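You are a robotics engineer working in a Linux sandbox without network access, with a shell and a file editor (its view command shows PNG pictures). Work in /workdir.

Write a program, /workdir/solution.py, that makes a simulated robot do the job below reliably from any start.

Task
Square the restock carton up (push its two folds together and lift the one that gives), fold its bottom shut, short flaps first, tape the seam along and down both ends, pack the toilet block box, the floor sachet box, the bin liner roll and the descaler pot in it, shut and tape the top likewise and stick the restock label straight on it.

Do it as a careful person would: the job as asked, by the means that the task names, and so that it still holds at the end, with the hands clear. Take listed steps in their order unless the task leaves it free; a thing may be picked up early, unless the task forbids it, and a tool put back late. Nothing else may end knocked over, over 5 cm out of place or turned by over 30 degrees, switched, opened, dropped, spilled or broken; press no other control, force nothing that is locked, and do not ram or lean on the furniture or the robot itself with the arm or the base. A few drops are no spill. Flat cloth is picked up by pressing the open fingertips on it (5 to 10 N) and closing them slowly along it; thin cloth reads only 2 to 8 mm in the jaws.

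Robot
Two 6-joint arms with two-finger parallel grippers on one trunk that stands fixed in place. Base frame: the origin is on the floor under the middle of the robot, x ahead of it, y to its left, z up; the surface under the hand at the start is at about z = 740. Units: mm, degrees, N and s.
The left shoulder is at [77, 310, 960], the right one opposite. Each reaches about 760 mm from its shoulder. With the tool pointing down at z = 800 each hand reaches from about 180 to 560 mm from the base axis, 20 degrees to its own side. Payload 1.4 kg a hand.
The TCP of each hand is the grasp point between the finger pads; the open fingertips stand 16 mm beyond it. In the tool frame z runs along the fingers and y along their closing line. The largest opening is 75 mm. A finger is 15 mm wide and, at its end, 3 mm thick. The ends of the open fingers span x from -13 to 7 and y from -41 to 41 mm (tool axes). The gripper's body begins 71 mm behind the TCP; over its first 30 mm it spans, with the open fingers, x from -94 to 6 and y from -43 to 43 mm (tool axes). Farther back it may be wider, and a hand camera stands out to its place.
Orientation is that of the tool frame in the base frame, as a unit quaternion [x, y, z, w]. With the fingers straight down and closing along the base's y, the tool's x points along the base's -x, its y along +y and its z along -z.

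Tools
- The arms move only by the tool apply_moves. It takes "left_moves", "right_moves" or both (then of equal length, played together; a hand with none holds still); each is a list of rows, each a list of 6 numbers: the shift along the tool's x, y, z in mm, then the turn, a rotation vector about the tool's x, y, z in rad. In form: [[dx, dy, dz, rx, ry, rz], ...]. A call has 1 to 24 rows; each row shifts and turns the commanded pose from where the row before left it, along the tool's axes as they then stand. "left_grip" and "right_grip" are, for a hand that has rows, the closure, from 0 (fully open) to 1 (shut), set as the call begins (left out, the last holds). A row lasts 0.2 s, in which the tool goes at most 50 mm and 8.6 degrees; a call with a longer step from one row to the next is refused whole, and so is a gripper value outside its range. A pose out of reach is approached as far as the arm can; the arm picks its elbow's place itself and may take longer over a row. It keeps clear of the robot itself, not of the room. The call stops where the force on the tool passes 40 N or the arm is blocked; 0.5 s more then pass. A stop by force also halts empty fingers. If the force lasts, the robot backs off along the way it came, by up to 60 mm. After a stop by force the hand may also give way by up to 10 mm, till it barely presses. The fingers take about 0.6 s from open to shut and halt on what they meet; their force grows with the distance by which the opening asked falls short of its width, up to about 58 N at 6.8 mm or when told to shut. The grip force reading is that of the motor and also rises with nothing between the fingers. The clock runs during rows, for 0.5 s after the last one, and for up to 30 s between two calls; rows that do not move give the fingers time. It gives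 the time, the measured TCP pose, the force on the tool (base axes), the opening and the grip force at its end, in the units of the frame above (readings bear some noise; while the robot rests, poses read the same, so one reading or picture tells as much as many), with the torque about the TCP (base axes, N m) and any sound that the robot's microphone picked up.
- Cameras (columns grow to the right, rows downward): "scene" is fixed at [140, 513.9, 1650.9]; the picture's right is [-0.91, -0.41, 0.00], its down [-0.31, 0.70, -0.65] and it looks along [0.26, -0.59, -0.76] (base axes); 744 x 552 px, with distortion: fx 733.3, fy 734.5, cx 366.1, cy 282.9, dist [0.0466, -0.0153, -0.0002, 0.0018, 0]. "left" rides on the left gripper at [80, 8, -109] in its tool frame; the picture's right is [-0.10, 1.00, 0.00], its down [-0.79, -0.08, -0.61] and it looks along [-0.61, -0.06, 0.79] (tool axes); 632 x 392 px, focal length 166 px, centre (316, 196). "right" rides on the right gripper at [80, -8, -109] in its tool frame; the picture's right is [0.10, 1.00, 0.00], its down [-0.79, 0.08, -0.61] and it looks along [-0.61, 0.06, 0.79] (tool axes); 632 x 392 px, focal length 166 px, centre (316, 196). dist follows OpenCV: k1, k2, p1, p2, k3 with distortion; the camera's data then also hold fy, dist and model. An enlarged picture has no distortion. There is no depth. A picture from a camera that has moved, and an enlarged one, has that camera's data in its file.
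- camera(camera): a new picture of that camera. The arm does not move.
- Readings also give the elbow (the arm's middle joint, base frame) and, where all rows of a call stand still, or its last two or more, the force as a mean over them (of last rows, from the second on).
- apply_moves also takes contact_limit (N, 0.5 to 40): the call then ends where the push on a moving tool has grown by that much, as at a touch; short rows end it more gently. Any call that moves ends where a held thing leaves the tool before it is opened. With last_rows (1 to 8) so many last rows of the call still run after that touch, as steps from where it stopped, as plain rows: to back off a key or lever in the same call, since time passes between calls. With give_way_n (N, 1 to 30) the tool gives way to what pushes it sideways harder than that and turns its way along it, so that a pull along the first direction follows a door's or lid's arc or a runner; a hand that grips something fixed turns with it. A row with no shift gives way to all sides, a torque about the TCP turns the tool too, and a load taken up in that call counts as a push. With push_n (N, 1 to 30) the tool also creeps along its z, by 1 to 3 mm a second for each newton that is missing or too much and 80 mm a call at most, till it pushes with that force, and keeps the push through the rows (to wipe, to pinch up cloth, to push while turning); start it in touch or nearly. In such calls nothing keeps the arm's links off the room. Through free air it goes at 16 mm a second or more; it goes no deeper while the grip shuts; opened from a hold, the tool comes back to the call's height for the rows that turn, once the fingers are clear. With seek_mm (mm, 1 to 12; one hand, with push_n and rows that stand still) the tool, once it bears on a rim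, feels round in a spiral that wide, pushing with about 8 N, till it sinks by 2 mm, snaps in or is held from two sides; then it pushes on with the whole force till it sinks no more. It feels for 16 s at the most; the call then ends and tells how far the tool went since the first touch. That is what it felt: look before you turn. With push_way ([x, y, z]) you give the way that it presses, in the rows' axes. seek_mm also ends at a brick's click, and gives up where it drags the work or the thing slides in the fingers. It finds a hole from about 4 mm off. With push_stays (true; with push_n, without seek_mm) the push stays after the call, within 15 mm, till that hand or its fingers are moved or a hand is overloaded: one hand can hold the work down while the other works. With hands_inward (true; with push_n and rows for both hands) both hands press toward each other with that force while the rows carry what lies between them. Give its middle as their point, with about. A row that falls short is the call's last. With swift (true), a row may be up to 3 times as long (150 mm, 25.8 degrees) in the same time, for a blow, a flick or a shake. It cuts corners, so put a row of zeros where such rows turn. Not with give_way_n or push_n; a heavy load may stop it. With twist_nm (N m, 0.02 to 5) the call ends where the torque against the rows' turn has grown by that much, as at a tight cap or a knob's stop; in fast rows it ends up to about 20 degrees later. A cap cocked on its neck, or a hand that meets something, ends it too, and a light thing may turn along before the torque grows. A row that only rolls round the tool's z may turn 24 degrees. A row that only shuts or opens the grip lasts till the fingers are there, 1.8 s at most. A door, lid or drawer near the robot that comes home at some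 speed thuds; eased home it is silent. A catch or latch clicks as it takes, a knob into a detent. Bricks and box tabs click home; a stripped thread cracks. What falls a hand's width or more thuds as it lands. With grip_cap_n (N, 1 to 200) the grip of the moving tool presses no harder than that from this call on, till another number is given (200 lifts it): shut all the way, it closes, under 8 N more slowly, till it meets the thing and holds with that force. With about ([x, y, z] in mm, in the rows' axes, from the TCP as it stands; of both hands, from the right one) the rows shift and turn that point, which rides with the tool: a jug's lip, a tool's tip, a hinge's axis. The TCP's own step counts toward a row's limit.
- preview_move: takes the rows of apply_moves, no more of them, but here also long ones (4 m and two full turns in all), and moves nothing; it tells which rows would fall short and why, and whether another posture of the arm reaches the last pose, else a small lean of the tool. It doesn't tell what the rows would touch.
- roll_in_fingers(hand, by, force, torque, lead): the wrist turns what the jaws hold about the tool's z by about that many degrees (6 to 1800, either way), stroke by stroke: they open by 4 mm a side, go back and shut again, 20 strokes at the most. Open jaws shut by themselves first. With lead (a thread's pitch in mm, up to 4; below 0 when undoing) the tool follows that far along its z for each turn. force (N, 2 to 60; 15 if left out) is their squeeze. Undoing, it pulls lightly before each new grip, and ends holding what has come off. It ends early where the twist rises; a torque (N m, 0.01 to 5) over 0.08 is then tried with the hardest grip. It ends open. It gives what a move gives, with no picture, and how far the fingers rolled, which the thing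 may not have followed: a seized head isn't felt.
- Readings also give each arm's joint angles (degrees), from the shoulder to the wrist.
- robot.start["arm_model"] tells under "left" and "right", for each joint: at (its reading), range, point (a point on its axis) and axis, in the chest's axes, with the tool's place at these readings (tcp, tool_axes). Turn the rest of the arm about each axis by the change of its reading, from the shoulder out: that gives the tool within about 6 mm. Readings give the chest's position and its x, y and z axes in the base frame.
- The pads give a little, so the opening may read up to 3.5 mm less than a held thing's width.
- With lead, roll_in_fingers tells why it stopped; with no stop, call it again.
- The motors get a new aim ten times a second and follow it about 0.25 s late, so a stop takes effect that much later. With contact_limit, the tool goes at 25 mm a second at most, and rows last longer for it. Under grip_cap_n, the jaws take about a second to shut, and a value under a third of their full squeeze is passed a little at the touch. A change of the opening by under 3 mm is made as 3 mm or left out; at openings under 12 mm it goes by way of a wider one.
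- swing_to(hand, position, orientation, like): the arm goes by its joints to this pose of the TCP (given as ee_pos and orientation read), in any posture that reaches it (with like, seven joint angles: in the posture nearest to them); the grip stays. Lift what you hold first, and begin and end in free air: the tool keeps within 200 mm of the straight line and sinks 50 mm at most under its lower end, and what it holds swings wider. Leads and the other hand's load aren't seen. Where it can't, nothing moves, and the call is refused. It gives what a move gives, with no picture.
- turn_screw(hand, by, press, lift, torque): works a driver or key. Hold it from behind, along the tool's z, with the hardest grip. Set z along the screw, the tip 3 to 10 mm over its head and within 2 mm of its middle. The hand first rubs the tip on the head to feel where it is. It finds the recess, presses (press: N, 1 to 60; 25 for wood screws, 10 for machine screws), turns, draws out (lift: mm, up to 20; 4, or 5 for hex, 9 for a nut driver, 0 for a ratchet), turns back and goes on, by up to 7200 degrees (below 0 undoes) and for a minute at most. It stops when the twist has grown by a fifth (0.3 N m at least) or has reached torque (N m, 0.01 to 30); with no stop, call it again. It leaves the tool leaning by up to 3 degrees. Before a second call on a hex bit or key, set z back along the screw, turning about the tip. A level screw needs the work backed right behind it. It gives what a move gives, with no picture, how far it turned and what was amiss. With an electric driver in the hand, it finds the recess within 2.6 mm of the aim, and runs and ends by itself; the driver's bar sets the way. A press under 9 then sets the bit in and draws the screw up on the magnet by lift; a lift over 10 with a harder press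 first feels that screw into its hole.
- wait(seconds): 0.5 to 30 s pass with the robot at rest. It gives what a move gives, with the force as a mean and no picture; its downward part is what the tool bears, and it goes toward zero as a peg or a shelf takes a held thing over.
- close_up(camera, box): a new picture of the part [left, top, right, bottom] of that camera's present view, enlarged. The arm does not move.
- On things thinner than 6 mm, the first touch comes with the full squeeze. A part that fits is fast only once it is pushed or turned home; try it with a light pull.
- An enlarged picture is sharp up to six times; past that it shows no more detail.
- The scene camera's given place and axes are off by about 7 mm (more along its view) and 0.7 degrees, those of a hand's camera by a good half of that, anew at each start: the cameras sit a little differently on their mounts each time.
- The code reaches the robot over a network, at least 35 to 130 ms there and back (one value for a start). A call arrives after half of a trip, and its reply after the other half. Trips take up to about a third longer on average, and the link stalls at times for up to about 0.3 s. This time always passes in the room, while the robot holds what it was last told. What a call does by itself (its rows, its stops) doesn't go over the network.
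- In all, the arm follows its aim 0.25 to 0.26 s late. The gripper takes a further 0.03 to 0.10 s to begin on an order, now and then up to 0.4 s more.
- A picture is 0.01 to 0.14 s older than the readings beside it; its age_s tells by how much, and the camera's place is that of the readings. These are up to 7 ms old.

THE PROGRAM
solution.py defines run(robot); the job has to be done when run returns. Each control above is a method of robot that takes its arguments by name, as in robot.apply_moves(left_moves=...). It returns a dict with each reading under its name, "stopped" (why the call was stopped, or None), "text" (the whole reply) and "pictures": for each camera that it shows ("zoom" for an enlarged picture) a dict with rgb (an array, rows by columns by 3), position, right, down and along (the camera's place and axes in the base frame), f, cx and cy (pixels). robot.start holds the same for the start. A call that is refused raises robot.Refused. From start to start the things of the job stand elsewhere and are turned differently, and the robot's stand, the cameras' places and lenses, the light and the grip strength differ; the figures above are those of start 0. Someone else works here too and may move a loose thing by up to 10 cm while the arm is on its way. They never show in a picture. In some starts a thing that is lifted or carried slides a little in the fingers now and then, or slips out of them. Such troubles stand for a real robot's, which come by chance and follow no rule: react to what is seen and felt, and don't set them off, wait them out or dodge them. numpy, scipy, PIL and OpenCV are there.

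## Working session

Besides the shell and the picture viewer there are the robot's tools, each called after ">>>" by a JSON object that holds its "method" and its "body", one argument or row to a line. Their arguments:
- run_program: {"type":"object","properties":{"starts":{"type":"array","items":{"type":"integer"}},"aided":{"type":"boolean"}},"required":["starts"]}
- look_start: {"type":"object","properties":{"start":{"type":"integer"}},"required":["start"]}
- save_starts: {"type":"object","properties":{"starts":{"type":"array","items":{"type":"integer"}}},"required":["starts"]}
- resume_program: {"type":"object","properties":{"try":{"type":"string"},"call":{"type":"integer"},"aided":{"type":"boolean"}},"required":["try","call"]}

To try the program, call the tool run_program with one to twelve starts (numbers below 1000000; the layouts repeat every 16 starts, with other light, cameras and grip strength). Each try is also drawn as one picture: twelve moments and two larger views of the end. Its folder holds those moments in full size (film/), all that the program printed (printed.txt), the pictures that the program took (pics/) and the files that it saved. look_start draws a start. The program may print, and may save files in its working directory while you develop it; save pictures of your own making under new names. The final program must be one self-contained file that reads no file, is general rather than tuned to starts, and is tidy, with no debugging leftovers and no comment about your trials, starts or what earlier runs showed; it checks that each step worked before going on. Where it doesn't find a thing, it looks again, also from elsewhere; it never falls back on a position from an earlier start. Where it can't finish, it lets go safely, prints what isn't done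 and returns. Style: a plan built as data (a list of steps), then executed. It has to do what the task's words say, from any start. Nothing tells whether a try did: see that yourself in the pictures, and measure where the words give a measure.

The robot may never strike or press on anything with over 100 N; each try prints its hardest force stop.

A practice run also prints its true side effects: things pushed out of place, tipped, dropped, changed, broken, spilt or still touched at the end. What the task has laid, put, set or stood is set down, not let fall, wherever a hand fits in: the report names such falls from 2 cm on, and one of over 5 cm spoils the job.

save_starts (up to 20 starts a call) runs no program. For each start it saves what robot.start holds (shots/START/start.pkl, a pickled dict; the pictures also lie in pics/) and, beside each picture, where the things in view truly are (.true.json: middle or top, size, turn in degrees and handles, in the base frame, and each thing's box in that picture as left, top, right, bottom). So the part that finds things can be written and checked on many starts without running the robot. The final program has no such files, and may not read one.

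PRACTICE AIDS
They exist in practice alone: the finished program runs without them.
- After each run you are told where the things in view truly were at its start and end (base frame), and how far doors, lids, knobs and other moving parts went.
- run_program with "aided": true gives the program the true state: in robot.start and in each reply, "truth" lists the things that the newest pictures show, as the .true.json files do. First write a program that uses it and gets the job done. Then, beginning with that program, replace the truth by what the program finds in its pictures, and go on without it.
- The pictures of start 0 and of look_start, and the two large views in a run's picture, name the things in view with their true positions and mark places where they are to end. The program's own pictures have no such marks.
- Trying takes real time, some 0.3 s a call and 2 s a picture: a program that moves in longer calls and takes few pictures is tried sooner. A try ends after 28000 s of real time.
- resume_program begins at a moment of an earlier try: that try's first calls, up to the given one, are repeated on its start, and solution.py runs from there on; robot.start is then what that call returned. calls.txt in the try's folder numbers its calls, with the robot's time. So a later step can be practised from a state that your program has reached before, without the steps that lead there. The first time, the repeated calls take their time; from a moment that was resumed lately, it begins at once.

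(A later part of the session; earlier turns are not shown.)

```bash
cd /workdir && cat scene.py
```

```text
from carton import *
from contextlib import contextmanager


class Scene(Sight):
    """The robot with what it knows of the things on the table."""

    def __init__(self, robot):
        super().__init__(robot)
        self.at, self.packed, self.lost = {}, {}, set()
        self.station = self.gun_home = self.held = self.label = None
        self.form, self.maybe, self.attempt = Form(), [], 0     # maybe: other poses and forms that the carton may be in

    @property
    def box(self):
        return self.at['carton']

    @box.setter
    def box(self, T):
        self.at['carton'] = T

    def reform(self, **changes):
        self.form = self.form._replace(**changes)

    def room(self, *but):
        """The table and all things on it but the opened carton and those named, as obstacles."""
        return [FLOOR] + [block(T @ pose(NONE, spin([1, 0, 0], slant)), size, centre) for name, T in self.at.items()
                          if name not in but for size, centre, slant in SOLIDS.get(name, ())]

    @contextmanager
    def without(self, *names):
        """Plan as if these things were not on the table."""
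        aside = {name: self.at.pop(name) for name in names if name in self.at}
        try:
            yield
        finally:
            self.at.update(aside)

    def shape(self, T=None, **changes):
        """The opened carton as obstacles, as it is or elsewhere and otherwise."""
        return carton(self.box if T is None else T, self.form._replace(**changes)) if 'carton' in self.at else []

    def model(self, name, T, form):
        return carton_model(T, form) if name == 'carton' else MODELS[name]

    def locate(self, name, views, reach, swing):
        """Fit a thing to the views, near where it is thought to be; False if they do not bear it out."""
        others = self.room(name)[1:] + (self.shape() if name != 'carton' else [])
        fits = [(*self.model(name, T, form).fit(views, T, reach, swing * (name != 'descaler pot'), others), form)
                for T, form in [(self.at[name], self.form)] + self.maybe * (name == 'carton')]
        T, shares, form = max(fits, key=lambda fit: fit[1] @ [0.3, 1])
        self.sighted(name, views, T, shares)
        good = (shares > {'table': (0.35, 0.15), 'carton': (0.4, 0.17)}.get(name, (0.55, 0.25))).all()
        if good:
            self.at[name], self.form, self.maybe = T, form, self.maybe * (name != 'carton')
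        return good

    def outline(self, name):
        return place(self.at[name], self.model(name, self.at[name], self.form).edges[::3])

    def look(self, name, reach=30, swing=12, arms=None):
        """Bring a camera to a thing and find it; if need be from other sides and farther afield. Returns the views."""
        rays, views = [], []
        for _ in range(4):
            points = self.outline(name)
            far = 150 + 0.55 * np.ptp(points, axis=0).max() + 0.5 * reach
            plans = {arm: self.lookout(arm, points.mean(0), far, self.room() + self.shape(), rays) for arm in arms or self.arms}
            arm = max(plans, key=lambda arm: plans[arm][2])
            if plans[arm][2] > -5:
                rays.append(plans[arm][1])
                self.reach(arm, plans[arm][0])
            views = views[-2:] + self.glance(points, reach)
            if views and self.locate(name, views, reach, swing):
                return views
            reach, swing = max(reach, 130), max(swing, 45)
        raise Failed(f'the {name} is not to be found')

    def confirm(self, name, arms=None):
        """Glance at a thing from where the hands are. Returns the small motion by which it is off its former place."""
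        before = self.at[name]
        views = self.glance(self.outline(name), arms=arms)
        if not (views and self.locate(name, views, 14, 6)):
            self.look(name, 130, 45, arms)
            raise Failed(f'the {name} was not where it had been')
        return self.at[name] @ np.linalg.inv(before)

    @staticmethod
    def shows(views, points, colour):
        """The share of this colour among the points, as far as the views have them in sight."""
        hits = known = 0
        for view in views:
            where = view.pixels(points)[None]
            sighted = cv2.remap(view.open, where, None, cv2.INTER_NEAREST) > 0
            hits += (sighted & (cv2.remap(view.colours, where, None, cv2.INTER_NEAREST) == list(COLOURS).index(colour))).sum()
            known += sighted.sum()
        return hits / max(known, len(points) / 4)

    def take_stock(self):
        """Calibrate the arms and find all things."""
        self.at = {}
        views = self.survey()
        for name, (middle, turn, reach, swing) in SEARCH.items():
            self.at[name] = pose(np.array(middle), spin(UP, turn))
            if not self.locate(name, views[::2] if name in GOODS else views, reach, swing):
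                self.look(name, max(reach), swing)
        self.gun_home = self.at['tape gun']

    def best(self, arm, tracks, obstacles, hand, what, liking=0):
        """The track with the most room, of candidates (N, K, 4, 4) with a list of obstacles for each moment."""
        scores = arm.rate(tracks, [[*TRUNK, *self.room(), *more] for more in obstacles], hand)
        k = np.argmax(np.where(scores > 0, scores + liking, scores - 9))
        self.note(what, arm.name, 'score', scores[k], 'room', arm.joints(tracks[k])[1].min().round(), 'z', tracks[k, 0, :3, 2].round(1))
        if scores[k] <= 0:
            raise Failed(f'the {arm.name} hand cannot reach to {what}')
        return tracks[k]

    def stroke(self, arm, points, obstacles, hand, what, liking=0):
        track, score = arm.stroke(points, [[*TRUNK, *self.room(), *more] for more in obstacles], hand, liking)
        self.note(what, arm.name, 'score', score, 'z', track[0, :3, 2].round(1), track[-1, :3, 2].round(1))
        if score <= 0:
            raise Failed(f'the {arm.name} hand cannot reach to {what}')
        return track

    def reach(self, arm, goal, width=None):
        self.travel(arm, goal, self.room() + self.shape(), width)

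    def gather(self, goals, widths):
        """Bring both hands to their poses, the left one first."""
        if clearance(*self.right.spheres(self.right.q, self.right.hand()), [self.left.body(goals[0])]) < 60:
            self.park(self.right)
        for arm, goal, width in zip(self.arms, goals, widths):
            self.reach(arm, goal, width)

    def withdraw(self, arm, want=35):
        """Draw a hand back and up from what it is close to."""
        ways = unit([way for way in np.transpose(grid([-1, 0, 1], [-1, 0, 1], [0, 1, 3])) if way.any()])
        turns = np.r_[[np.eye(3)], spin(np.r_[np.eye(3), -np.eye(3)], np.full(6, 4))]
        obstacles, track = [*TRUNK, *self.room(), *self.shape(), self.other(arm).body()], [arm.aim]
        for _ in range(14):
            poses = pose(track[-1][:3, 3] + 18 * ways[:, None], turns @ track[-1][:3, :3]).reshape(-1, 4, 4)
            q, room = arm.joints(poses)
            gaps = clearance(*arm.spheres(q, arm.hand()), obstacles)
            merit = gaps + 3 * (room - 8).clip(None, 0) + np.repeat(7 * ways @ (UP - track[-1][:3, 2]), len(turns))
            track.append(poses[np.argmax(merit + np.tile(np.eye(len(turns))[0], len(ways)) * 2)])
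            if gaps[merit.argmax()] > want:
                break
        self.go(arm, track[1:], push=NONE, mm=18)

    def park(self, arm):
        if arm.side * arm.tip[1] < 380 or arm.tip[2] < 950:
            self.reach(arm, pose([300, 450 * arm.side, 1000], leaning(20 * arm.side, 15, 0)))

    def clear(self):
        """Park both hands; the one first that is not held in by the other."""
        try:
            self.park(self.left)
        except Failed:
            self.park(self.right)
            self.park(self.left)
        self.park(self.right)

    def settle(self, arm, point):
        """Make up for the joints' friction, till the tool's working point is at this place."""
        for _ in range(2):
            miss = point - arm.working
            if np.abs(miss).max() > 0.8:
                self.go(arm, shifted(arm.aim, miss.clip(-6, 6)))

    def pinch(self, arm):
        self.go(arm, arm.aim, width=0)
        if not 1 < arm.width < 7:
            raise Failed('the flap is not in the jaws')

    def inside(self, points):
        """How far points lie inside the table's edges."""
        return (TABLE_TOP - np.abs(place(np.linalg.inv(self.at['table']), points)[..., :2])).min(-1)

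    def facing(self, spot, height, turn):
        """The upright carton at a spot, its seam turned this far from the line to the right shoulder."""
        return pose([*spot[:2], height], spin(UP, heading(spot[:2] - np.array([60, -300])) + turn))


class Carrying(Scene):
    """Picking things up and setting them down."""

    @staticmethod
    def grips(name):
        """Poses of the tool, in a thing's frame, in which the jaws take it by its sides, and how handy they are."""
        if name == 'tape gun':
            lean, flip = grid(np.arange(15, 51, 7), [1, -1])
            return np.array([gun_grip(-200, *pair) for pair in zip(lean, flip)]), -lean / 300
        length, width, height = GOODS[name].size
        offsets, turns = (np.linspace(-1, 1, 5), [0, 180]) if length > width else ([0], np.arange(0, 360, 20))
        cants = [-20, 0, 20] if name == 'bin liner roll' else [0]
        along, lean, cant, turn = grid(np.multiply(offsets, 0.35 * (length - width)), np.arange(-48, 49, 8), cants, turns)
        points = np.c_[along, 0 * along, height / 2 - 12 + np.abs(cant) / 10]
        R = spin(UP, turn) @ spin([1, 0, 0], cant) @ leaning(0, lean, 0)
        return pose(points, R), -np.abs(along) / 80 - np.abs(lean) / 300 - np.abs(cant) / 100

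    def on_table(self, arm, name, spots, grips, more=()):
        """Scores of coming down on a thing at these spots in these grips."""
        down = (spots[:, None] @ grips).reshape(-1, 4, 4)
        return arm.rate(np.stack([shifted(down, 60 * UP), down], 1), [[*TRUNK, *self.room(name), *(more or self.shape())]] * 2,
                        arm.hand(LOADS[name].width + 22)).reshape(len(spots), -1)

    def free_spots(self, name, xs, ys, turns, keep_out):
        """Poses in which a thing could lie on the table, clear of all else."""
        x, y, turn = grid(xs, ys, turns)
        spots = pose(np.c_[x, y, 0 * x + self.at[name][2, 3]], spin(UP, turn))[np.hypot(x - 60, np.abs(y) - 300) < 660]
        balls = LOADS[name].balls
        body = place(spots, balls[:, :3])
        clear = clearance(body, balls[:, 3], self.room(name)[1:] + self.shape()) > 28
        return spots[clear & (clearance(body, balls[:, 3], keep_out) > 5) & ((self.inside(body) - balls[:, 3]).min(1) > 10)]

    def transfer(self, name, spots, worth, arms):
        """The best way to bring a thing to one of these spots: its score, the arm, the grip and the spot."""
        grips, liking = self.grips(name)
        order = np.argsort(-worth)[:80]
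        ways = [(-1, None, None, None)]
        for arm in arms if len(spots) else ():
            picks = self.on_table(arm, name, self.at[name][None], grips)[0]
            ks = np.argsort(-picks.clip(None, 1) - liking)[:24]
            both = np.minimum(self.on_table(arm, name, spots[order], grips[ks]), picks[ks]).clip(None, 1)
            least = np.minimum(both, worth[order, None])
            i, k = np.unravel_index(np.argmax(least + (both + worth[order, None]) / 4 + liking[ks]), both.shape)
            ways.append((least[i, k], arm, grips[ks[k]], spots[order[i]]))
        return max(ways, key=lambda way: way[0])

    def fetch(self, name, arm, grip):
        """Take a thing and lift it."""
        load = LOADS[name]
        self.reach(arm, shifted(self.at[name] @ grip, 65 * UP), min(load.width + 34, 75))
        self.confirm(name, [arm])
        down = self.at[name] @ grip
        self.go(arm, [shifted(down, 45 * UP), down], width=min(load.width + 24, 75), mm=12)
        if arm.tip[2] > place(down, TIP)[2] + 14:
            raise Failed(f'the jaws do not get down round the {name}')
        self.go(arm, down, width=0, grip_cap_n=load.squeeze)
        self.watch('gripped', 400, self.at[name][:3, 3])
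        if abs(arm.width - load.width + 2) > 6:
            self.go(arm, down, width=min(load.width + 24, 75), grip_cap_n=200)
            raise Failed(f'the {name} is not in the jaws')
        inside = np.linalg.inv(grip)
        arm.held, arm.weight = np.c_[place(inside, load.balls[:, :3]), load.balls[:, 3]], (load.weight, place(inside, load.middle))
        self.held = name, arm, grip, self.at.pop(name)
        self.go(arm, shifted(down, 60 * UP), mm=15)

    def lower(self, way, opening=24):
        """Lower the held thing along tool poses, let it go and draw back the same way."""
        name, arm, grip, _ = self.held
        self.go(arm, way[:-1], mm=23)
        self.go(arm, way[-1], mm=9)
        self.watch('lowered', 400, way[-1][:3, 3])
        if arm.now[2, 3] > way[-1][2, 3] + 16:
            self.go(arm, way[-2::-1], mm=23)
            raise Failed(f'something is in the way of the {name}')
        arm.held, arm.weight, arm.point = NOTHING, (0.0, NONE), TIP
        self.go(arm, way[-1])
        self.go(arm, way[-1], width=min(LOADS[name].width + opening, 75), grip_cap_n=200)
        self.at[name], self.held = way[-1] @ np.linalg.inv(grip), None
        self.go(arm, way[-2::-1], mm=23)

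    def set_down(self, spot=None):
        """Set the held thing on the table, if no spot is given where it was taken from."""
        name, arm, grip, origin = self.held
        way = shifted((origin if spot is None else spot) @ grip, np.outer([65, 25, 0], UP))
        self.reach(arm, way[0])
        self.lower(way, 38 if name == 'tape gun' else 24)

    def carry(self, name, score, arm, grip, spot):
        self.note('carry', name, 'score', score, *(() if arm is None else (arm.name, spot[:2, 3].round(), round(heading(spot[:3, 0])))))
        if score <= 0:
            raise Failed(f'there is no place to put the {name}')
        self.park(self.other(arm))
        self.fetch(name, arm, grip)
        self.set_down(spot)

    def in_carton(self, arm, name, grips, box):
        """For each grip, the best tool pose in which a good comes to rest at its place in the carton, and its score."""
        (_, width, height), _, (x, y), turns = GOODS[name]
        turn, cant, inward = grid(turns, [12, 18, 24, 30] if y < 0 else [-4, 0, 4, 8], [0, 7])
        foot = np.c_[x - np.sign(x) * inward, y + 0 * cant, INSIDE + np.abs(sin(cant)) * width / 2]
        spots = box @ pose(foot, spin([1, 0, 0], cant * np.sign(y)) @ spin(UP, turn), -UP * height / 2)
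        down = spots[:, None] @ grips
        obstacles = [*TRUNK, *self.room(name, 'flat carton'), *carton(box, Form((2,) * 4, SHUT))]
        scores = arm.rate(down.reshape(-1, 1, 4, 4), [obstacles], arm.hand(width + 6)).reshape(len(spots), -1)
        best = (scores.clip(None, 1.3) - cant[:, None] / 100 - inward[:, None] / 25).argmax(0), np.arange(len(grips))
        return down[best], scores[best]

    def way_in(self, arm, name, grip, down):
        """Tool poses that lead a good down between the flaps, as far from them as can be, and their score."""
        load = LOADS[name]
        hand = np.r_[arm.hand(load.width + 6), np.c_[place(np.linalg.inv(grip), load.balls[:, :3]), load.balls[:, 3] - 4]]
        blocks = self.shape(upper=(5,) * 4)
        obstacles = [[*TRUNK, *self.room(name)[1:], *blocks[::3], *blocks[1::3]]]
        nudges = np.transpose(grid([-9, 0, 9], [-6, 0, 6], [21], [-0.09, 0, 0.09], [-0.09, 0, 0.09], [0]))
        R, effort = self.box[:3, :3], np.count_nonzero(nudges, axis=1) / 60
        shifts, turns = nudges[:, :3] @ R.T, R @ motion(nudges)[:, :3, :3] @ R.T
        ways = [(0, [down], 9)]
        for k in range(11):
            picks = np.flatnonzero(~nudges[:, 0].astype(bool) | (k > 1))
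            poses = np.concatenate([pose(way[0][:3, 3] + shifts[picks], turns[picks] @ way[0][:3, :3]) for _, way, _ in ways])
            scores = arm.rate(poses[:, None], obstacles, hand).reshape(len(ways), -1)
            costs = [[way[0]] for way in ways] + 4 * np.exp(-2 * scores.clip(None, 1.6)) + effort[picks]
            order = np.argsort(costs, axis=None)
            order = order[np.sort(np.unique(poses[order].reshape(-1, 16).round(1), axis=0, return_index=True)[1])[:12]]
            ways = [(costs.flat[i], [poses[i], *ways[i // len(picks)][1]], min(ways[i // len(picks)][2], scores.flat[i])) for i in order]
        return np.array(ways[0][1]), ways[0][2]

    def staging(self, name, box, keep_out, interim=-1.0):
        """The best way to bring a good to a free spot from where one hand can put it in the carton.
        A spot from where it can merely be taken again is worth `interim`."""
        grips, (length, width, _) = self.grips(name)[0], GOODS[name].size
        spots = self.free_spots(name, np.arange(-55, 640, 45), np.arange(-815, 420, 45), np.arange(0, 180 if length > width else 1, 20), keep_out)
        worth, standing = np.full(len(spots), -1.0), carton(box, Form(lower=SHUT))
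        for arm in self.arms if len(spots) else ():
            scores = self.in_carton(arm, name, grips, box)[1].clip(interim)
            ks = np.argsort(-scores - RANDOM.uniform(0, 0.01, len(scores)))[:18]
            worth = np.maximum(worth, np.minimum(self.on_table(arm, name, spots, grips[ks], standing), scores[ks]).max(1))
        return self.transfer(name, spots, worth - np.linalg.norm(spots[:, :3, 3] - self.at[name][:3, 3], axis=1) / 9000, self.arms)

    def intrusion(self, name, keep_out):
        balls = LOADS[name].balls
        return -clearance(place(self.at[name], balls[:, :3]), balls[:, 3], keep_out)

    def make_way(self, name):
        """Move the other good that is most in the way of taking this one or of handing it over. False if none can be."""
        others = [other for other in GOODS if other in self.at and other != name]
        with self.without(*others):
            spot = self.staging(name, self.box, [])[3]
        keep_out = [(np.array([T[:3, 3] for T in (spot, self.at[name]) if T is not None]), np.array([105.0]))]
        for other in sorted(others, key=lambda other: -self.intrusion(other, keep_out)):
            way = self.staging(other, self.box, keep_out, 0.45) if self.intrusion(other, keep_out) > 0 else (0,)
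            if way[0] > 0.1:
                self.carry(other, *way)
                return True
        return False

    def packing(self, name):
        """The best way to bring a good straight into the carton: its score, the arm, the grip and the track."""
        grips, liking = self.grips(name)
        options, ways = [], [(0, None, None, None)]
        for arm in self.arms:
            downs, scores = self.in_carton(arm, name, grips, self.box)
            picks = self.on_table(arm, name, self.at[name][None], grips)[0]
            scores = np.where(picks > 0.1, np.minimum(scores, picks + 0.2), -1)
            options += [(scores[k] + liking[k], scores[k], arm, grips[k], downs[k]) for k in np.argsort(-scores - liking)[:4]]
        for _, score, arm, grip, down in sorted(options, key=lambda option: -option[0])[:4]:
            if score > 0:
                track, free = self.way_in(arm, name, grip, down)
                ways.append((min(score, free + 0.3) + free / 10, arm, grip, track))
        return max(ways, key=lambda way: way[0])

    def pack(self, name):
        """Put a good in the carton. If no hand can do that well, first bring it to a spot where the other
        hand takes over, or clear its neighbours away."""
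        for tries_left in range(5, -1, -1):
            score, arm, grip, track = self.packing(name)
            if score > 0.45 or not tries_left:
                break
            detour = self.staging(name, self.box, [])
            if detour[0] > max(score + 0.1, 0.3) or not self.make_way(name):
                if detour[0] < score + 0.05:
                    break
                self.carry(name, *detour)
        self.note('pack', name, 'score', score, arm and arm.name)
        if score <= 0:
            raise Failed(f'no hand can bring the {name} into the carton')
        self.park(self.other(arm))
        self.fetch(name, arm, grip)
        self.reach(arm, track[0])
        self.lower(self.confirm('carton', [arm]) @ track, 7)
        self.watch('packed')
        self.tick_off(name, arm)

    def tick_off(self, name, arm):
        """See that a good lies in the carton."""
        x, y = grid(np.arange(-48, 49, 6), np.arange(-30, 31, 6))
        points = place(self.box, np.c_[GOODS[name].slot + np.c_[x, y], 0 * x + INSIDE + 38])
        share = self.shows(self.glance(points, arms=[arm]), points, GOODS[name].colour)
        self.note('in carton', name, share)
        if share < 0.02 and self.shows(self.look('carton'), points, GOODS[name].colour) < 0.01:
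            self.at[name][2, 3] = TABLE + GOODS[name].size[2] / 2
            self.at[name] = pose(self.at[name][:3, 3], spin(UP, heading(self.at[name][:3, 0])))
            self.look(name, 200, 180)
            raise Failed(f'the {name} has not come into the carton')
        self.packed[name] = self.at.pop(name)

    def gun_readying(self):
        """The best way to lay the tape gun so that the right hand can take it in the grip that it needs for taping."""
        name, right = 'tape gun', self.right
        spots = self.free_spots(name, np.arange(300, 720, 30), np.arange(-720, -300, 30), np.arange(-20, 90, 10), self.keep_out(45))
        worth = self.on_table(right, name, spots, TAPING_GRIP[None])[:, 0].clip(None, 1) if len(spots) else np.zeros(0)
        worth -= np.linalg.norm(place(spots, GUN_MIDDLE) - place(self.gun_home, GUN_MIDDLE), axis=1) / 600
        return self.transfer(name, spots, worth, [right])

    def ready_gun(self):
        if self.on_table(self.right, 'tape gun', self.at['tape gun'][None], TAPING_GRIP[None]).max() < 0.6:
            self.carry('tape gun', *self.gun_readying())

    def return_gun(self):
        name = 'tape gun'
        if np.linalg.norm(place(self.at[name], GUN[:, :3]) - place(self.gun_home, GUN[:, :3]), axis=1).max() > 25:
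            self.carry(name, *self.transfer(name, self.gun_home[None], np.ones(1), [self.right]))

    def keep_out(self, more=0):
        """The room that the carton needs about its station."""
        return [(np.array([[*self.station, TABLE + 20]]), np.array([195.0 + more]))]

    def let_go(self):
        """Stop pushing, let go of the carton, put back what is held, and draw both hands clear."""
        if self.held and self.held[1].width < LOADS[self.held[0]].width - 12:
            name, arm, grip, origin = self.held
            T = arm.now @ np.linalg.inv(grip)
            self.at[name], self.held = pose([*T[:2, 3], origin[2, 3]], spin(UP, heading(T[:3, 0]))), None
            arm.held, arm.weight = NOTHING, (0.0, NONE)
            self.lost.add(name)
        for arm in self.arms:
            keeps = self.held and arm is self.held[1] or self.label and arm is self.label[0]
            self.go(arm, arm.now, push=NONE, mm=12, **{} if keeps else dict(width=min(arm.width + 20, 75), grip_cap_n=200))
            arm.point = TIP
        if self.form.upper[2] > 60 and not self.form.taped:
            self.reform(upper=tuple(np.minimum(self.form.upper, (88, 88, 60, 50))))
        for arm in self.arms:
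            self.withdraw(arm)
            self.realign(arm)
        if self.held:
            self.park(self.other(self.held[1]))
            self.set_down()
        self.clear()

    def recover(self):
        """After a failure: let go, and look where things are now."""
        for _ in range(3):
            try:
                self.let_go()
                for name in sorted(self.lost):
                    self.look(name, 130, 180)
                    self.lost.remove(name)
                for name in {'carton', 'flat carton'} & set(self.at):
                    self.look(name, 50, 20)
                return
            except (Failed, self.robot.Refused) as trouble:
                print(f'While letting go: {trouble}.')
                self.trouble(trouble)
```

```bash
cd /workdir && sed -n 1,340p job.py
```

```text
from scene import *


class Opening(Carrying):
    """Making room, squaring the carton up and turning it."""

    def shove(self, name, goal, grips, force, drag):
        """Move a thing over the table with two fingertips, each pressing at a point of it in a direction."""
        path = np.array([between(self.at[name], goal, t) for t in np.r_[0, np.linspace(0, 1, 5), 1]])
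        gaps = np.r_[28, np.zeros(5), 28][:, None]
        tracks, pushes = {}, {}
        for arm, (point, way) in zip(self.arms, grips):
            ways = path[:, :3, :3] @ way
            others = [[self.left.body(T, 0, 55)] for T in tracks[self.left]] if tracks else [
                [block(T, (400, 600, 2000), [point[0] - 250, 0, 0])] for T in path]
            shapes = [self.shape(T) + other for T, other in zip(path, others)]
            tracks[arm] = self.stroke(arm, place(path, point) - gaps * ways, shapes, arm.hand(0, 30), f'move the {name}', STANCES[:, :, 2] @ ways[3] * 2)
            pushes[arm] = force * ways + drag * unit(place(goal, point) - place(path[0], point) + 1e-6) * (np.arange(7) > 1)[:, None]
        self.gather([track[0] for track in tracks.values()], (0, 0))
        self.move({arm: track[1] for arm, track in tracks.items()}, mm=8)
        self.move({arm: track[1:6] for arm, track in tracks.items()}, {arm: push[1:6] for arm, push in pushes.items()}, mm=12, deg=4)
        for _ in range(3 if drag else 0):
            lags = {arm: (place(track[5], TIP) - arm.tip) * [1, 1, 0] for arm, track in tracks.items()}
            self.note('lag', *lags.values())
            if np.abs(list(lags.values())).max() > 5:
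                self.move({arm: shifted(arm.aim, lag.clip(-25, 25)) for arm, lag in lags.items()}, mm=8)
        self.move({arm: [arm.now, shifted(arm.now, (track[6] - track[5])[:3, 3])] for arm, track in tracks.items()},
                  {arm: np.zeros((2, 3)) for arm in self.arms}, mm=10)
        self.at[name] = goal
        self.watch('shoved', 700, goal[:3, 3])
        self.look(name, 50, 20)

    def move_carton(self, goal):
        self.shove('carton', goal, [([side * (LONG / 2 + 4), 0, 20], [-side, 0, 0]) for side in (1, -1)], 8, 0)

    def squaring(self, flat):
        """For each hand: the best track along which to open a flat carton, the point that does it, and its score."""
        along, near = flat[:3, 0], flat[:3, 1]
        inward, away, flip = grid([24, 30, 36, 43], np.arange(-10, 51, 6), [1, -1])
        arc = np.array([0, 30, 60, 90, 115, 140])
        paths = {self.left: [[FOLD_A + 12, 0, 60], [FOLD_A + 12, 0, 1], [FOLD_A - 5, 0, 1]],
                 self.right: np.r_[[[FOLD_C - 22, 0, 60], [FOLD_C - 22, 0, 0]], np.c_[FOLD_B - 175 * cos(arc), 0 * arc, 7 + 165 * sin(arc)]]}
        plans = {}
        for arm, path in paths.items():
            way = -UP - arm.side * np.outer(np.tan(np.radians(inward)), along) - np.outer(np.tan(np.radians(away)), near)
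            point = TIP - np.outer(flip, [0, 20, 0]) * (arm is self.right)
            tracks = pose(place(flat, path), axes(way, flip[:, None] * near)[:, None], point[:, None])
            scores = arm.rate(tracks, [[*TRUNK, *self.room('flat carton')]] * len(path), arm.hand(40 * (arm is self.right), 35))
            liking = -np.abs(away - 16) / 80 - np.abs(inward - (43 if arm is self.left else 30)) / 25
            k = np.argmax(np.where(scores > 0, scores.clip(None, 1) + liking, scores - 9))
            plans[arm] = tracks[k], point[k], scores[k]
        return plans

    def choose_station(self):
        """The spot nearest to the arms' favourite where the carton has room to stand and turn."""
        spots = np.transpose(grid(np.arange(400, 490, 10), np.arange(-190, -80, 10), [TABLE + 20]))
        lack = (140 - self.inside(spots)).clip(0) + (185 - clearance(spots[:, None] + [NONE, 40 * UP], 0, self.room('flat carton')[1:])).clip(0)
        self.station = spots[np.argmin(2 * lack + np.linalg.norm(spots[:, :2] - STATION, axis=1)), :2]

    def squaring_place(self):
        """The pose nearest to the flat carton's own at which both hands reach its folds well."""
        flat = self.at['flat carton']
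        x, y, turn = grid(*[np.arange(-200, 201, 25)] * 2, np.arange(-45, 46, 15))
        poses = pose(flat[:3, 3] + np.c_[x, y, 0 * x], spin(UP, turn) @ flat[:3, :3])
        rim = dotted(rectangle(FOLD_C, FOLD_A, -136, 136, 4), 60)[0]
        away = np.linalg.norm(place(poses, rim) - place(flat, rim), axis=-1).mean(1)
        free = clearance(place(poses, rim), 0, self.room('flat carton')[1:]) > 25
        free = free & (self.inside(place(poses, rim)).min(1) > -20) | (away < 1)
        for goal in poses[free][np.argsort(away[free])]:
            if min(score for _, _, score in self.squaring(goal).values()) > (0.5 if np.allclose(goal, flat) else 1.1):
                return goal
        raise Failed('there is no place to square the carton up')

    def clear_goods(self, flats):
        """Move the goods that lie where the flat carton or the opened one needs room, or that it would shut in."""
        keep_out = self.keep_out() + [block(flat, (440, 300, 200), [-80, 0, 0]) for flat in flats]
        with self.without('flat carton', *GOODS):
            keep_out += [arm.body(plan[0][1], 40, 15) for arm, plan in self.squaring(flats[-1]).items()]
            guns = [T for T in (self.at['tape gun'], self.gun_readying()[3]) if T is not None]
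        keep_out += [(place(T, GUN[:, :3]), GUN[:, 3] + 32) for T in guns]
        box = self.facing(self.station, UPRIGHT, PACKING)
        for name in [*GOODS] * 2:
            later = max(self.on_table(arm, name, self.at[name][None], self.grips(name)[0], carton(box, Form(lower=SHUT))).max()
                        for arm in self.arms)
            if self.intrusion(name, keep_out) > 5 or later < 0.2:
                way = self.staging(name, box, keep_out, 0.45)
                if way[0] > 0.12:
                    self.carry(name, *way)

    def make_room(self):
        """Choose where the carton is to stand, clear the goods from there and slide the flat carton within reach."""
        if 'carton' in self.at:
            return
        for _ in range(3):
            with self.without(*GOODS):
                self.choose_station()
                flat, goal = self.at['flat carton'], self.squaring_place()
            self.note('station', self.station, 'flat', step(flat, goal))
            self.clear_goods([between(flat, goal, t) for t in np.linspace(0, 1, 4)])
            if np.allclose(goal, flat):
                break
            self.shove('flat carton', goal, [([x, 0, 12], -UP) for x in (70, -90)], 5.5, 2)
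        self.choose_station()

    def square_up(self):
        """Push the two folds together, lift the one that gives, and bend the walls over till they stay square."""
        left, right = self.arms
        if 'carton' in self.at:
            return
        plans = self.squaring(self.at['flat carton'])
        self.note('square', 'both', 'score', min(plan[2] for plan in plans.values()))
        if min(score for _, _, score in plans.values()) < 0.25:
            raise Failed('the hands cannot reach the folds')
        self.gather([track[0] for track, _, _ in plans.values()], (0, 40))
        self.confirm('flat carton')
        flat, right.point = self.at['flat carton'], plans[right][1]
        along = flat[:3, 0]

        def to(arm, point):
            return pose(point, plans[arm][0][0, :3, :3], arm.point)

        def arc(angles, lower=0):
            angles, lower = np.asarray(angles), np.asarray(lower)
            return to(right, fold + np.outer(172 - 172 * cos(angles) - 0.5 * lower, along) + np.outer(172 * sin(angles) - lower, UP))

        def squeeze(force, track):
            track = np.reshape(track, (-1, 4, 4))
            self.move({left: [left.aim] * len(track), right: track}, {left: -force * along - 8 * UP, right: force * along}, mm=4)
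            if np.linalg.norm(right.working - place(right.aim, right.point)) > 12 + force:
                raise Failed('a fingertip has slipped off its fold')
            return np.linalg.norm(left.working - right.working)

        spots = {left: place(flat, [FOLD_A + 11, 0, 0]), right: place(flat, [FOLD_C - 16, 0, 0])}
        self.move({arm: to(arm, spot + np.outer([25, 8], UP)) for arm, spot in spots.items()}, mm=10)
        self.move({arm: to(arm, spot) for arm, spot in spots.items()}, dict.fromkeys(self.arms, -2 * UP), mm=3)
        table = right.working[2]
        self.note('table', left.working, right.working)
        if max(table, left.working[2]) > TABLE + 12:
            raise Failed('a fingertip has not come down on the table')
        self.move({left: to(left, left.working), right: to(right, right.working + 6 * UP)}, {left: -8 * UP, right: NONE})
        fold = np.r_[(left.working - (FOLD_A - FOLD_C + 4) * along)[:2], table + 5]
        self.go(right, to(right, fold), mm=4)
        self.go(right, to(right, fold + 3 * along), push=3 * along, mm=4)
        fold, hardest, miss = right.working - 1.5 * along, min(24, right.strength(along)), 0
        hook = np.outer([-10, -12, -10, -4, 2], along) + np.outer([4, 24, 0, 0, 0], UP)
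        for rise in np.array([7.2, 8.2, 6.3, 9]) - 0.8 * (self.attempt % 3):
            fold[2] = table + rise
            for _ in range(8):
                self.go(right, to(right, fold + hook - miss * UP), push=np.zeros((5, 3)), mm=6)
                self.note(rise, right.working - fold, 'miss', miss)
                if abs(right.working[2] - fold[2]) < 0.8:
                    break
                miss += 0.75 * (right.working[2] - fold[2])
            squeeze(4, right.aim)
            shut = squeeze(10, to(right, right.working - 1.5 * along + UP))
            squeeze(hardest, shifted(right.aim, 10 * UP))
            self.go(right, arc([8, 14]), mm=4)
            span = squeeze(10, arc([22, 30]))
            self.watch('lifted', 600, flat[:3, 3] - 85 * along)
            self.note(shut, span)
            if span < shut - 7:
                break
            squeeze(4, arc([20, 10, 0]))
        else:
            raise Failed('the flat carton does not give')
        flat = shifted(flat, along * ((left.working - flat[:3, 3]) @ along - FOLD_A))
        angles = np.arange(35, 91, 5)
        forces = np.interp(angles, [35, 60, 90], [7, 4, 3])[:, None] * along
        self.move({left: [left.aim] * len(angles), right: arc(angles, np.interp(angles, [35, 80], [0, 20]))},
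                  {left: -forces - 6 * UP, right: forces - 3 * UP}, mm=15)
        self.move({left: left.aim, right: right.aim}, {left: NONE, right: along - 12 * UP})
        del self.at['flat carton']
        self.box = pose(place(flat, [-15, 0, WIDE / 2]), axes(flat[:3, 1], along))
        self.go(left, shifted(left.aim, 25 * along + 30 * UP))
        self.park(left)
        self.watch('pressed', 600, flat[:3, 3] + 80 * UP)
        self.go(right, shifted(arc(np.arange(95, 141, 5), 18), -10 * along), push=-5 * UP, mm=10)
        self.watch('over', 600, flat[:3, 3] + 80 * UP)
        self.go(right, shifted(arc(np.arange(135, 84, -5), 18), -10 * along), push=-2 * UP, mm=15)
        self.go(right, [shifted(right.aim, 25 * UP - 8 * along), shifted(right.aim, 55 * UP - 50 * along)], push=NONE, mm=12)
        right.point = TIP
        self.box, self.form = shifted(self.box, -30 * along), Form(corner=80)
        self.look('carton', 50, 15)

    def stand_up(self, height, turn):
        """Tip the carton, which lies open toward the robot, upright by its upper long flap."""
        arm, start, goal = self.right, self.box, self.facing(self.station, height, turn)
        if start[2, 2] > 0.5:
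            return
        edge = np.array([0, WIDE / 2 + 2, TABLE - goal[2, 3]])
        here = pose(place(start, edge), start[:3, :3])
        there = pose(place(goal, edge), goal[:3, :3] @ spin([1, 0, 0], -90))
        pivots = np.array([here] * 4 + [shifted(here, 22 * UP), shifted(there, 22 * UP)] + [there] * 5)
        skew, flip = grid(np.arange(-45, 46, 15), [1, -1])
        corners = np.transpose(grid([-122, 122], [-87], [edge[2], 50]))
        plans = []
        for tip, top in zip(*grid([28, 36, 45], [62, 70, 80, 90])):
            angles = np.r_[0, 0, tip / 2, tip, tip, 50, 50, top, (top + 90) / 2, 90, 90]
            boxes = pivots @ pose(NONE, spin([1, 0, 0], angles), edge)
            loose = spin([-1, 0, 0], angles - angles.clip(tip, top))
            jaws = loose @ (spin([0, 1, 0], skew) @ axes(-UP, flip[:, None] * [1, 0, 0]))[:, None]
            tracks = boxes @ pose([-WIDE / 2 * cos(self.form.corner), -WIDE / 2, RIM[3] + 62], jaws)
            tracks[:, [0, -1]] = tracks[:, [0, -1]] @ pose(-55 * UP)
            scores = arm.rate(tracks, [[*TRUNK, *self.room(), *self.shape(T)[:-2]] for T in boxes], arm.hand(50))
            scores = np.minimum(scores, 0.5 + clearance(place(boxes, corners), 0, self.room()[1:]).min() / 30)
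            merit = np.where(scores > 0, scores.clip(None, 0.8) - np.abs(skew) / 200 + (tip + top) / 150, scores - 9)
            plans.append((merit.max(), tracks[merit.argmax()], top))
        merit, track, top = max(plans, key=lambda plan: plan[0])
        self.note('stand up', 'right', 'score', merit, 'top', top, 'z', track[0, :3, 2].round(1))
        if merit < -1:
            raise Failed('the right hand cannot reach to stand the carton up')
        self.park(self.left)
        self.reach(arm, track[0], 60)
        track[:5] = self.confirm('carton', [arm]) @ track[:5]
        self.go(arm, track[1:4], mm=11)
        self.pinch(arm)
        self.watch('pinched')
        self.maybe = [(goal, self.form)]
        self.go(arm, track[4:7], mm=15, deg=4)
        self.go(arm, track[7], mm=10, deg=3)
        self.watch('tipped')
        self.go(arm, arm.aim, width=18)
        self.go(arm, track[8:10], mm=10)
        self.go(arm, arm.aim, width=44)
        self.go(arm, shifted(track[10], 10 * UP), mm=14)
        self.box, self.maybe = goal, [(goal @ pose(edge, spin([1, 0, 0], -90), edge), self.form)]
        self.look('carton', 40, 15)
        if self.box[2, 2] < 0.5:
            raise Failed('the carton has fallen back')

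    def turn_over(self):
        """Clamp the carton between the hands by its end walls, give it a quarter turn and set it down on its side."""
        left, right = self.arms
        if self.box[2, 2] < 0.5:
            return
        start, form = self.box @ pose(NONE, spin([1, 0, 0], 180)), Form(lower=SHUT)
        goal = self.facing(self.station + [35, 0], TABLE + WIDE / 2 + 2, 85)
        seam = start[:3, 0]
        part = np.r_[0, 0, 0, np.linspace(0, 1, 7), 1, 1]
        heights = TABLE + 136 * cos(90 * part) + 87 * sin(90 * part) + [0, 0, 16, 30, 26, 24, 24, 26, 30, 26, -2, 0]
        spots = start[:2, 3] + part[:, None] * (goal[:2, 3] - start[:2, 3])
        turns = spin(UP, wrap(heading(goal[:3, 0]) - heading(seam)) * part) @ spin(seam, 90 * part)
        boxes = pose(np.c_[spots, heights], turns @ start[:3, :3])
        shapes = [carton(T, form) for T in boxes]
        inward = -boxes[:, :3, 0]
        reach = -inward * np.r_[LONG / 2 + 28, np.full(10, LONG / 2 + 5), LONG / 2 + 28][:, None]
        drives, pivots = place(boxes, [0, -26, 0]) + reach, place(boxes, [0, -42, 0]) - reach
        twist, first, last = grid(np.arange(0, 360, 15), np.arange(-40, 51, 10), np.arange(-40, 51, 10))
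        across = (turns @ (spin(seam, twist) @ UP)[:, None, :, None])[..., 0]
        lean = (first[:, None] + (last - first)[:, None] * part)[..., None]
        R = axes(cos(lean) * inward - sin(lean) * across, across)
        drive = self.best(left, pose(drives, R, TIP), shapes, left.hand(75, 30), 'turn the carton')
        pivot = self.best(right, pose(pivots, STANCES[:, None], TIP), shapes,
                          right.hand(0, 50), 'turn the carton', STANCES[:, :, 2] @ -inward[5] / 3)
        self.gather([drive[0], pivot[0]], (75, 0))
        self.maybe = [(boxes[-1], form)]
        self.move({left: drive[1], right: pivot[1]}, mm=8)
        self.move({left: drive[1], right: pivot[1]}, {left: 8 * inward[1], right: -8 * inward[1]})
        for rows in (slice(2, 6), slice(6, 8), slice(8, 10)):
            self.move({left: drive[rows], right: pivot[rows]}, {left: 8 * inward[rows], right: -8 * inward[rows]}, mm=15, deg=4)
            self.watch('turning')
        self.move({left: drive[-2], right: pivot[-2]}, mm=10)
        self.move({left: drive[-2], right: pivot[-2]}, {left: NONE, right: NONE})
        self.move({left: drive[-1], right: pivot[-1]}, mm=10)
        self.maybe, self.box, self.form = [(self.box, self.form)], boxes[-1], form
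        self.watch('set down')
        self.look('carton', 50, 15)
        if self.box[2, 2] > 0.5:
            raise Failed('the carton has not turned')


class Closing(Opening):
    """Folding and taping the upper end of the carton."""

    def flap_point(self, k, angles, radii, along=0):
        """Where a fingertip lies on the outside of an upper flap at these angles, and the flap's outward normals."""
        frames = self.box @ shifted(flap_frame(k, angles), [along, 0, 0])
        return frames[:, :3, 3] + 5 * frames[:, :3, 0] + np.reshape(radii, (-1, 1)) * frames[:, :3, 2], frames[:, :3, 0]

    def bears(self, arm, what):
        """Check that a hand which presses on the flaps has come down to the carton's top, and no farther."""
        self.note('bears', arm.name, place(np.linalg.inv(self.box), arm.tip) - TOP * UP)
        if not -22 < arm.tip[2] - self.box[2, 3] - TOP < 22:
            raise Failed(f'{what} not lie flat')

    def fold_short(self):
        """Bend both short flaps in, so far that they spring back to lie nearly flat."""
        if self.form.upper[2]:
            return
        angles = np.r_[-15, np.linspace(0, 124, 10)]
        shapes = [self.shape(upper=(max(a, 0) + 10, max(a, 0) + 10, 0, 0), corner=90) for a in angles]
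        tracks, pushes = {}, {}
        for k, arm in enumerate(self.arms):
            beyond = block(self.box, (300, 300, 2000), [-arm.side * 130, 0, 0])
            points, normals = self.flap_point(k, angles, np.interp(angles, [0, 90], [70, 64]))
            others = [[self.left.body(T, 0)] for T in tracks[self.left]] if k else [[beyond]] * len(angles)
            tracks[arm] = self.stroke(arm, points, [s + o for s, o in zip(shapes, others)], arm.hand(0, 30), 'fold a short flap')
            pushes[arm] = -normals * np.interp(angles, [0, 15, 60, 100], [0, 3.5, 7, 5])[:, None]
        self.gather([track[0] for track in tracks.values()], (0, 0))
        self.move({arm: track[1:] for arm, track in tracks.items()}, {arm: f[1:] for arm, f in pushes.items()}, mm=8)
        self.watch('short in')
        lowest = max(arm.tip[2] for arm in self.arms) - self.box[2, 3]
        self.move({arm: shifted(arm.aim, 75 * UP + 10 * arm.side * self.box[:3, 0]) for arm in self.arms}, dict.fromkeys(self.arms, NONE), mm=15)
        self.reform(upper=(65, 65, 0, 0), corner=90)
        self.watch('free')
        self.note('short flaps', lowest)
        if lowest > TOP:
            raise Failed('a short flap has not gone down')
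        self.look('carton')

    def pinch_track(self, k, angles, boxes, others):
        """Poses in which the left hand holds the end of a long flap at these angles; first and last stand back."""
        side = 1 if k == 2 else -1
        skew, flip = grid(np.arange(30, 91, 10), [1, -1])
        jaws = spin([side, 0, 0], skew) @ axes(-UP, flip[:, None] * [0, 1, 0])
        tracks = boxes @ flap_frame(k, np.array(angles)) @ pose([0, -100 * side, 64], jaws)[:, None]
        tracks[:, [0, -1]] = tracks[:, [0, -1]] @ pose(-60 * UP)
        shapes = [self.shape(T, upper=(90, 90, *self.form.upper[2:])) for T in boxes]
        shapes = [shape[:3 * k + 1] + shape[3 * k + 2:] + more for shape, more in zip(shapes, others)]
        return self.best(self.left, tracks, shapes, self.left.hand(24, 20), 'bend a long flap')

    def bend_near(self):
        """Hold both short flaps down with the right hand while the left bends the near flap over them
        and draws the carton round by it."""
        left, right, box = self.left, self.right, self.box
        if self.form.upper[2]:
            return
        goal = self.facing(self.station, box[2, 3], TAPING)
        head = np.arange(-20, 21, 5)
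        bar = pose(place(box, [56, -15, RIM[0] + 2]), leaning(heading(box[:3, 0]) + head, 39, 180), TIP)
        bar = self.best(right, shifted(bar[:, None], np.outer([50, 0], UP)), [self.shape(upper=(115, 115, 0, -60))] * 2,
                        right.hand(0, 20), 'hold the short flaps', -np.abs(head) / 20)
        boxes = np.array([box] * 6 + [between(box, goal, 0.5)] + [goal] * 3)
        track = self.pinch_track(2, [0, 0, 20, 38, 66, 38, 38, 38, 57, 57], boxes, [[right.body(bar[1], 0)]] * 4 + [[]] * 6)
        self.gather([track[0], bar[0]], (50, 0))
        self.go(left, track[1], mm=15)
        self.pinch(left)
        self.go(left, track[1], push=-7 * UP)
        self.go(right, bar[1], push=-3 * UP, mm=8)
        self.watch('barred')
```

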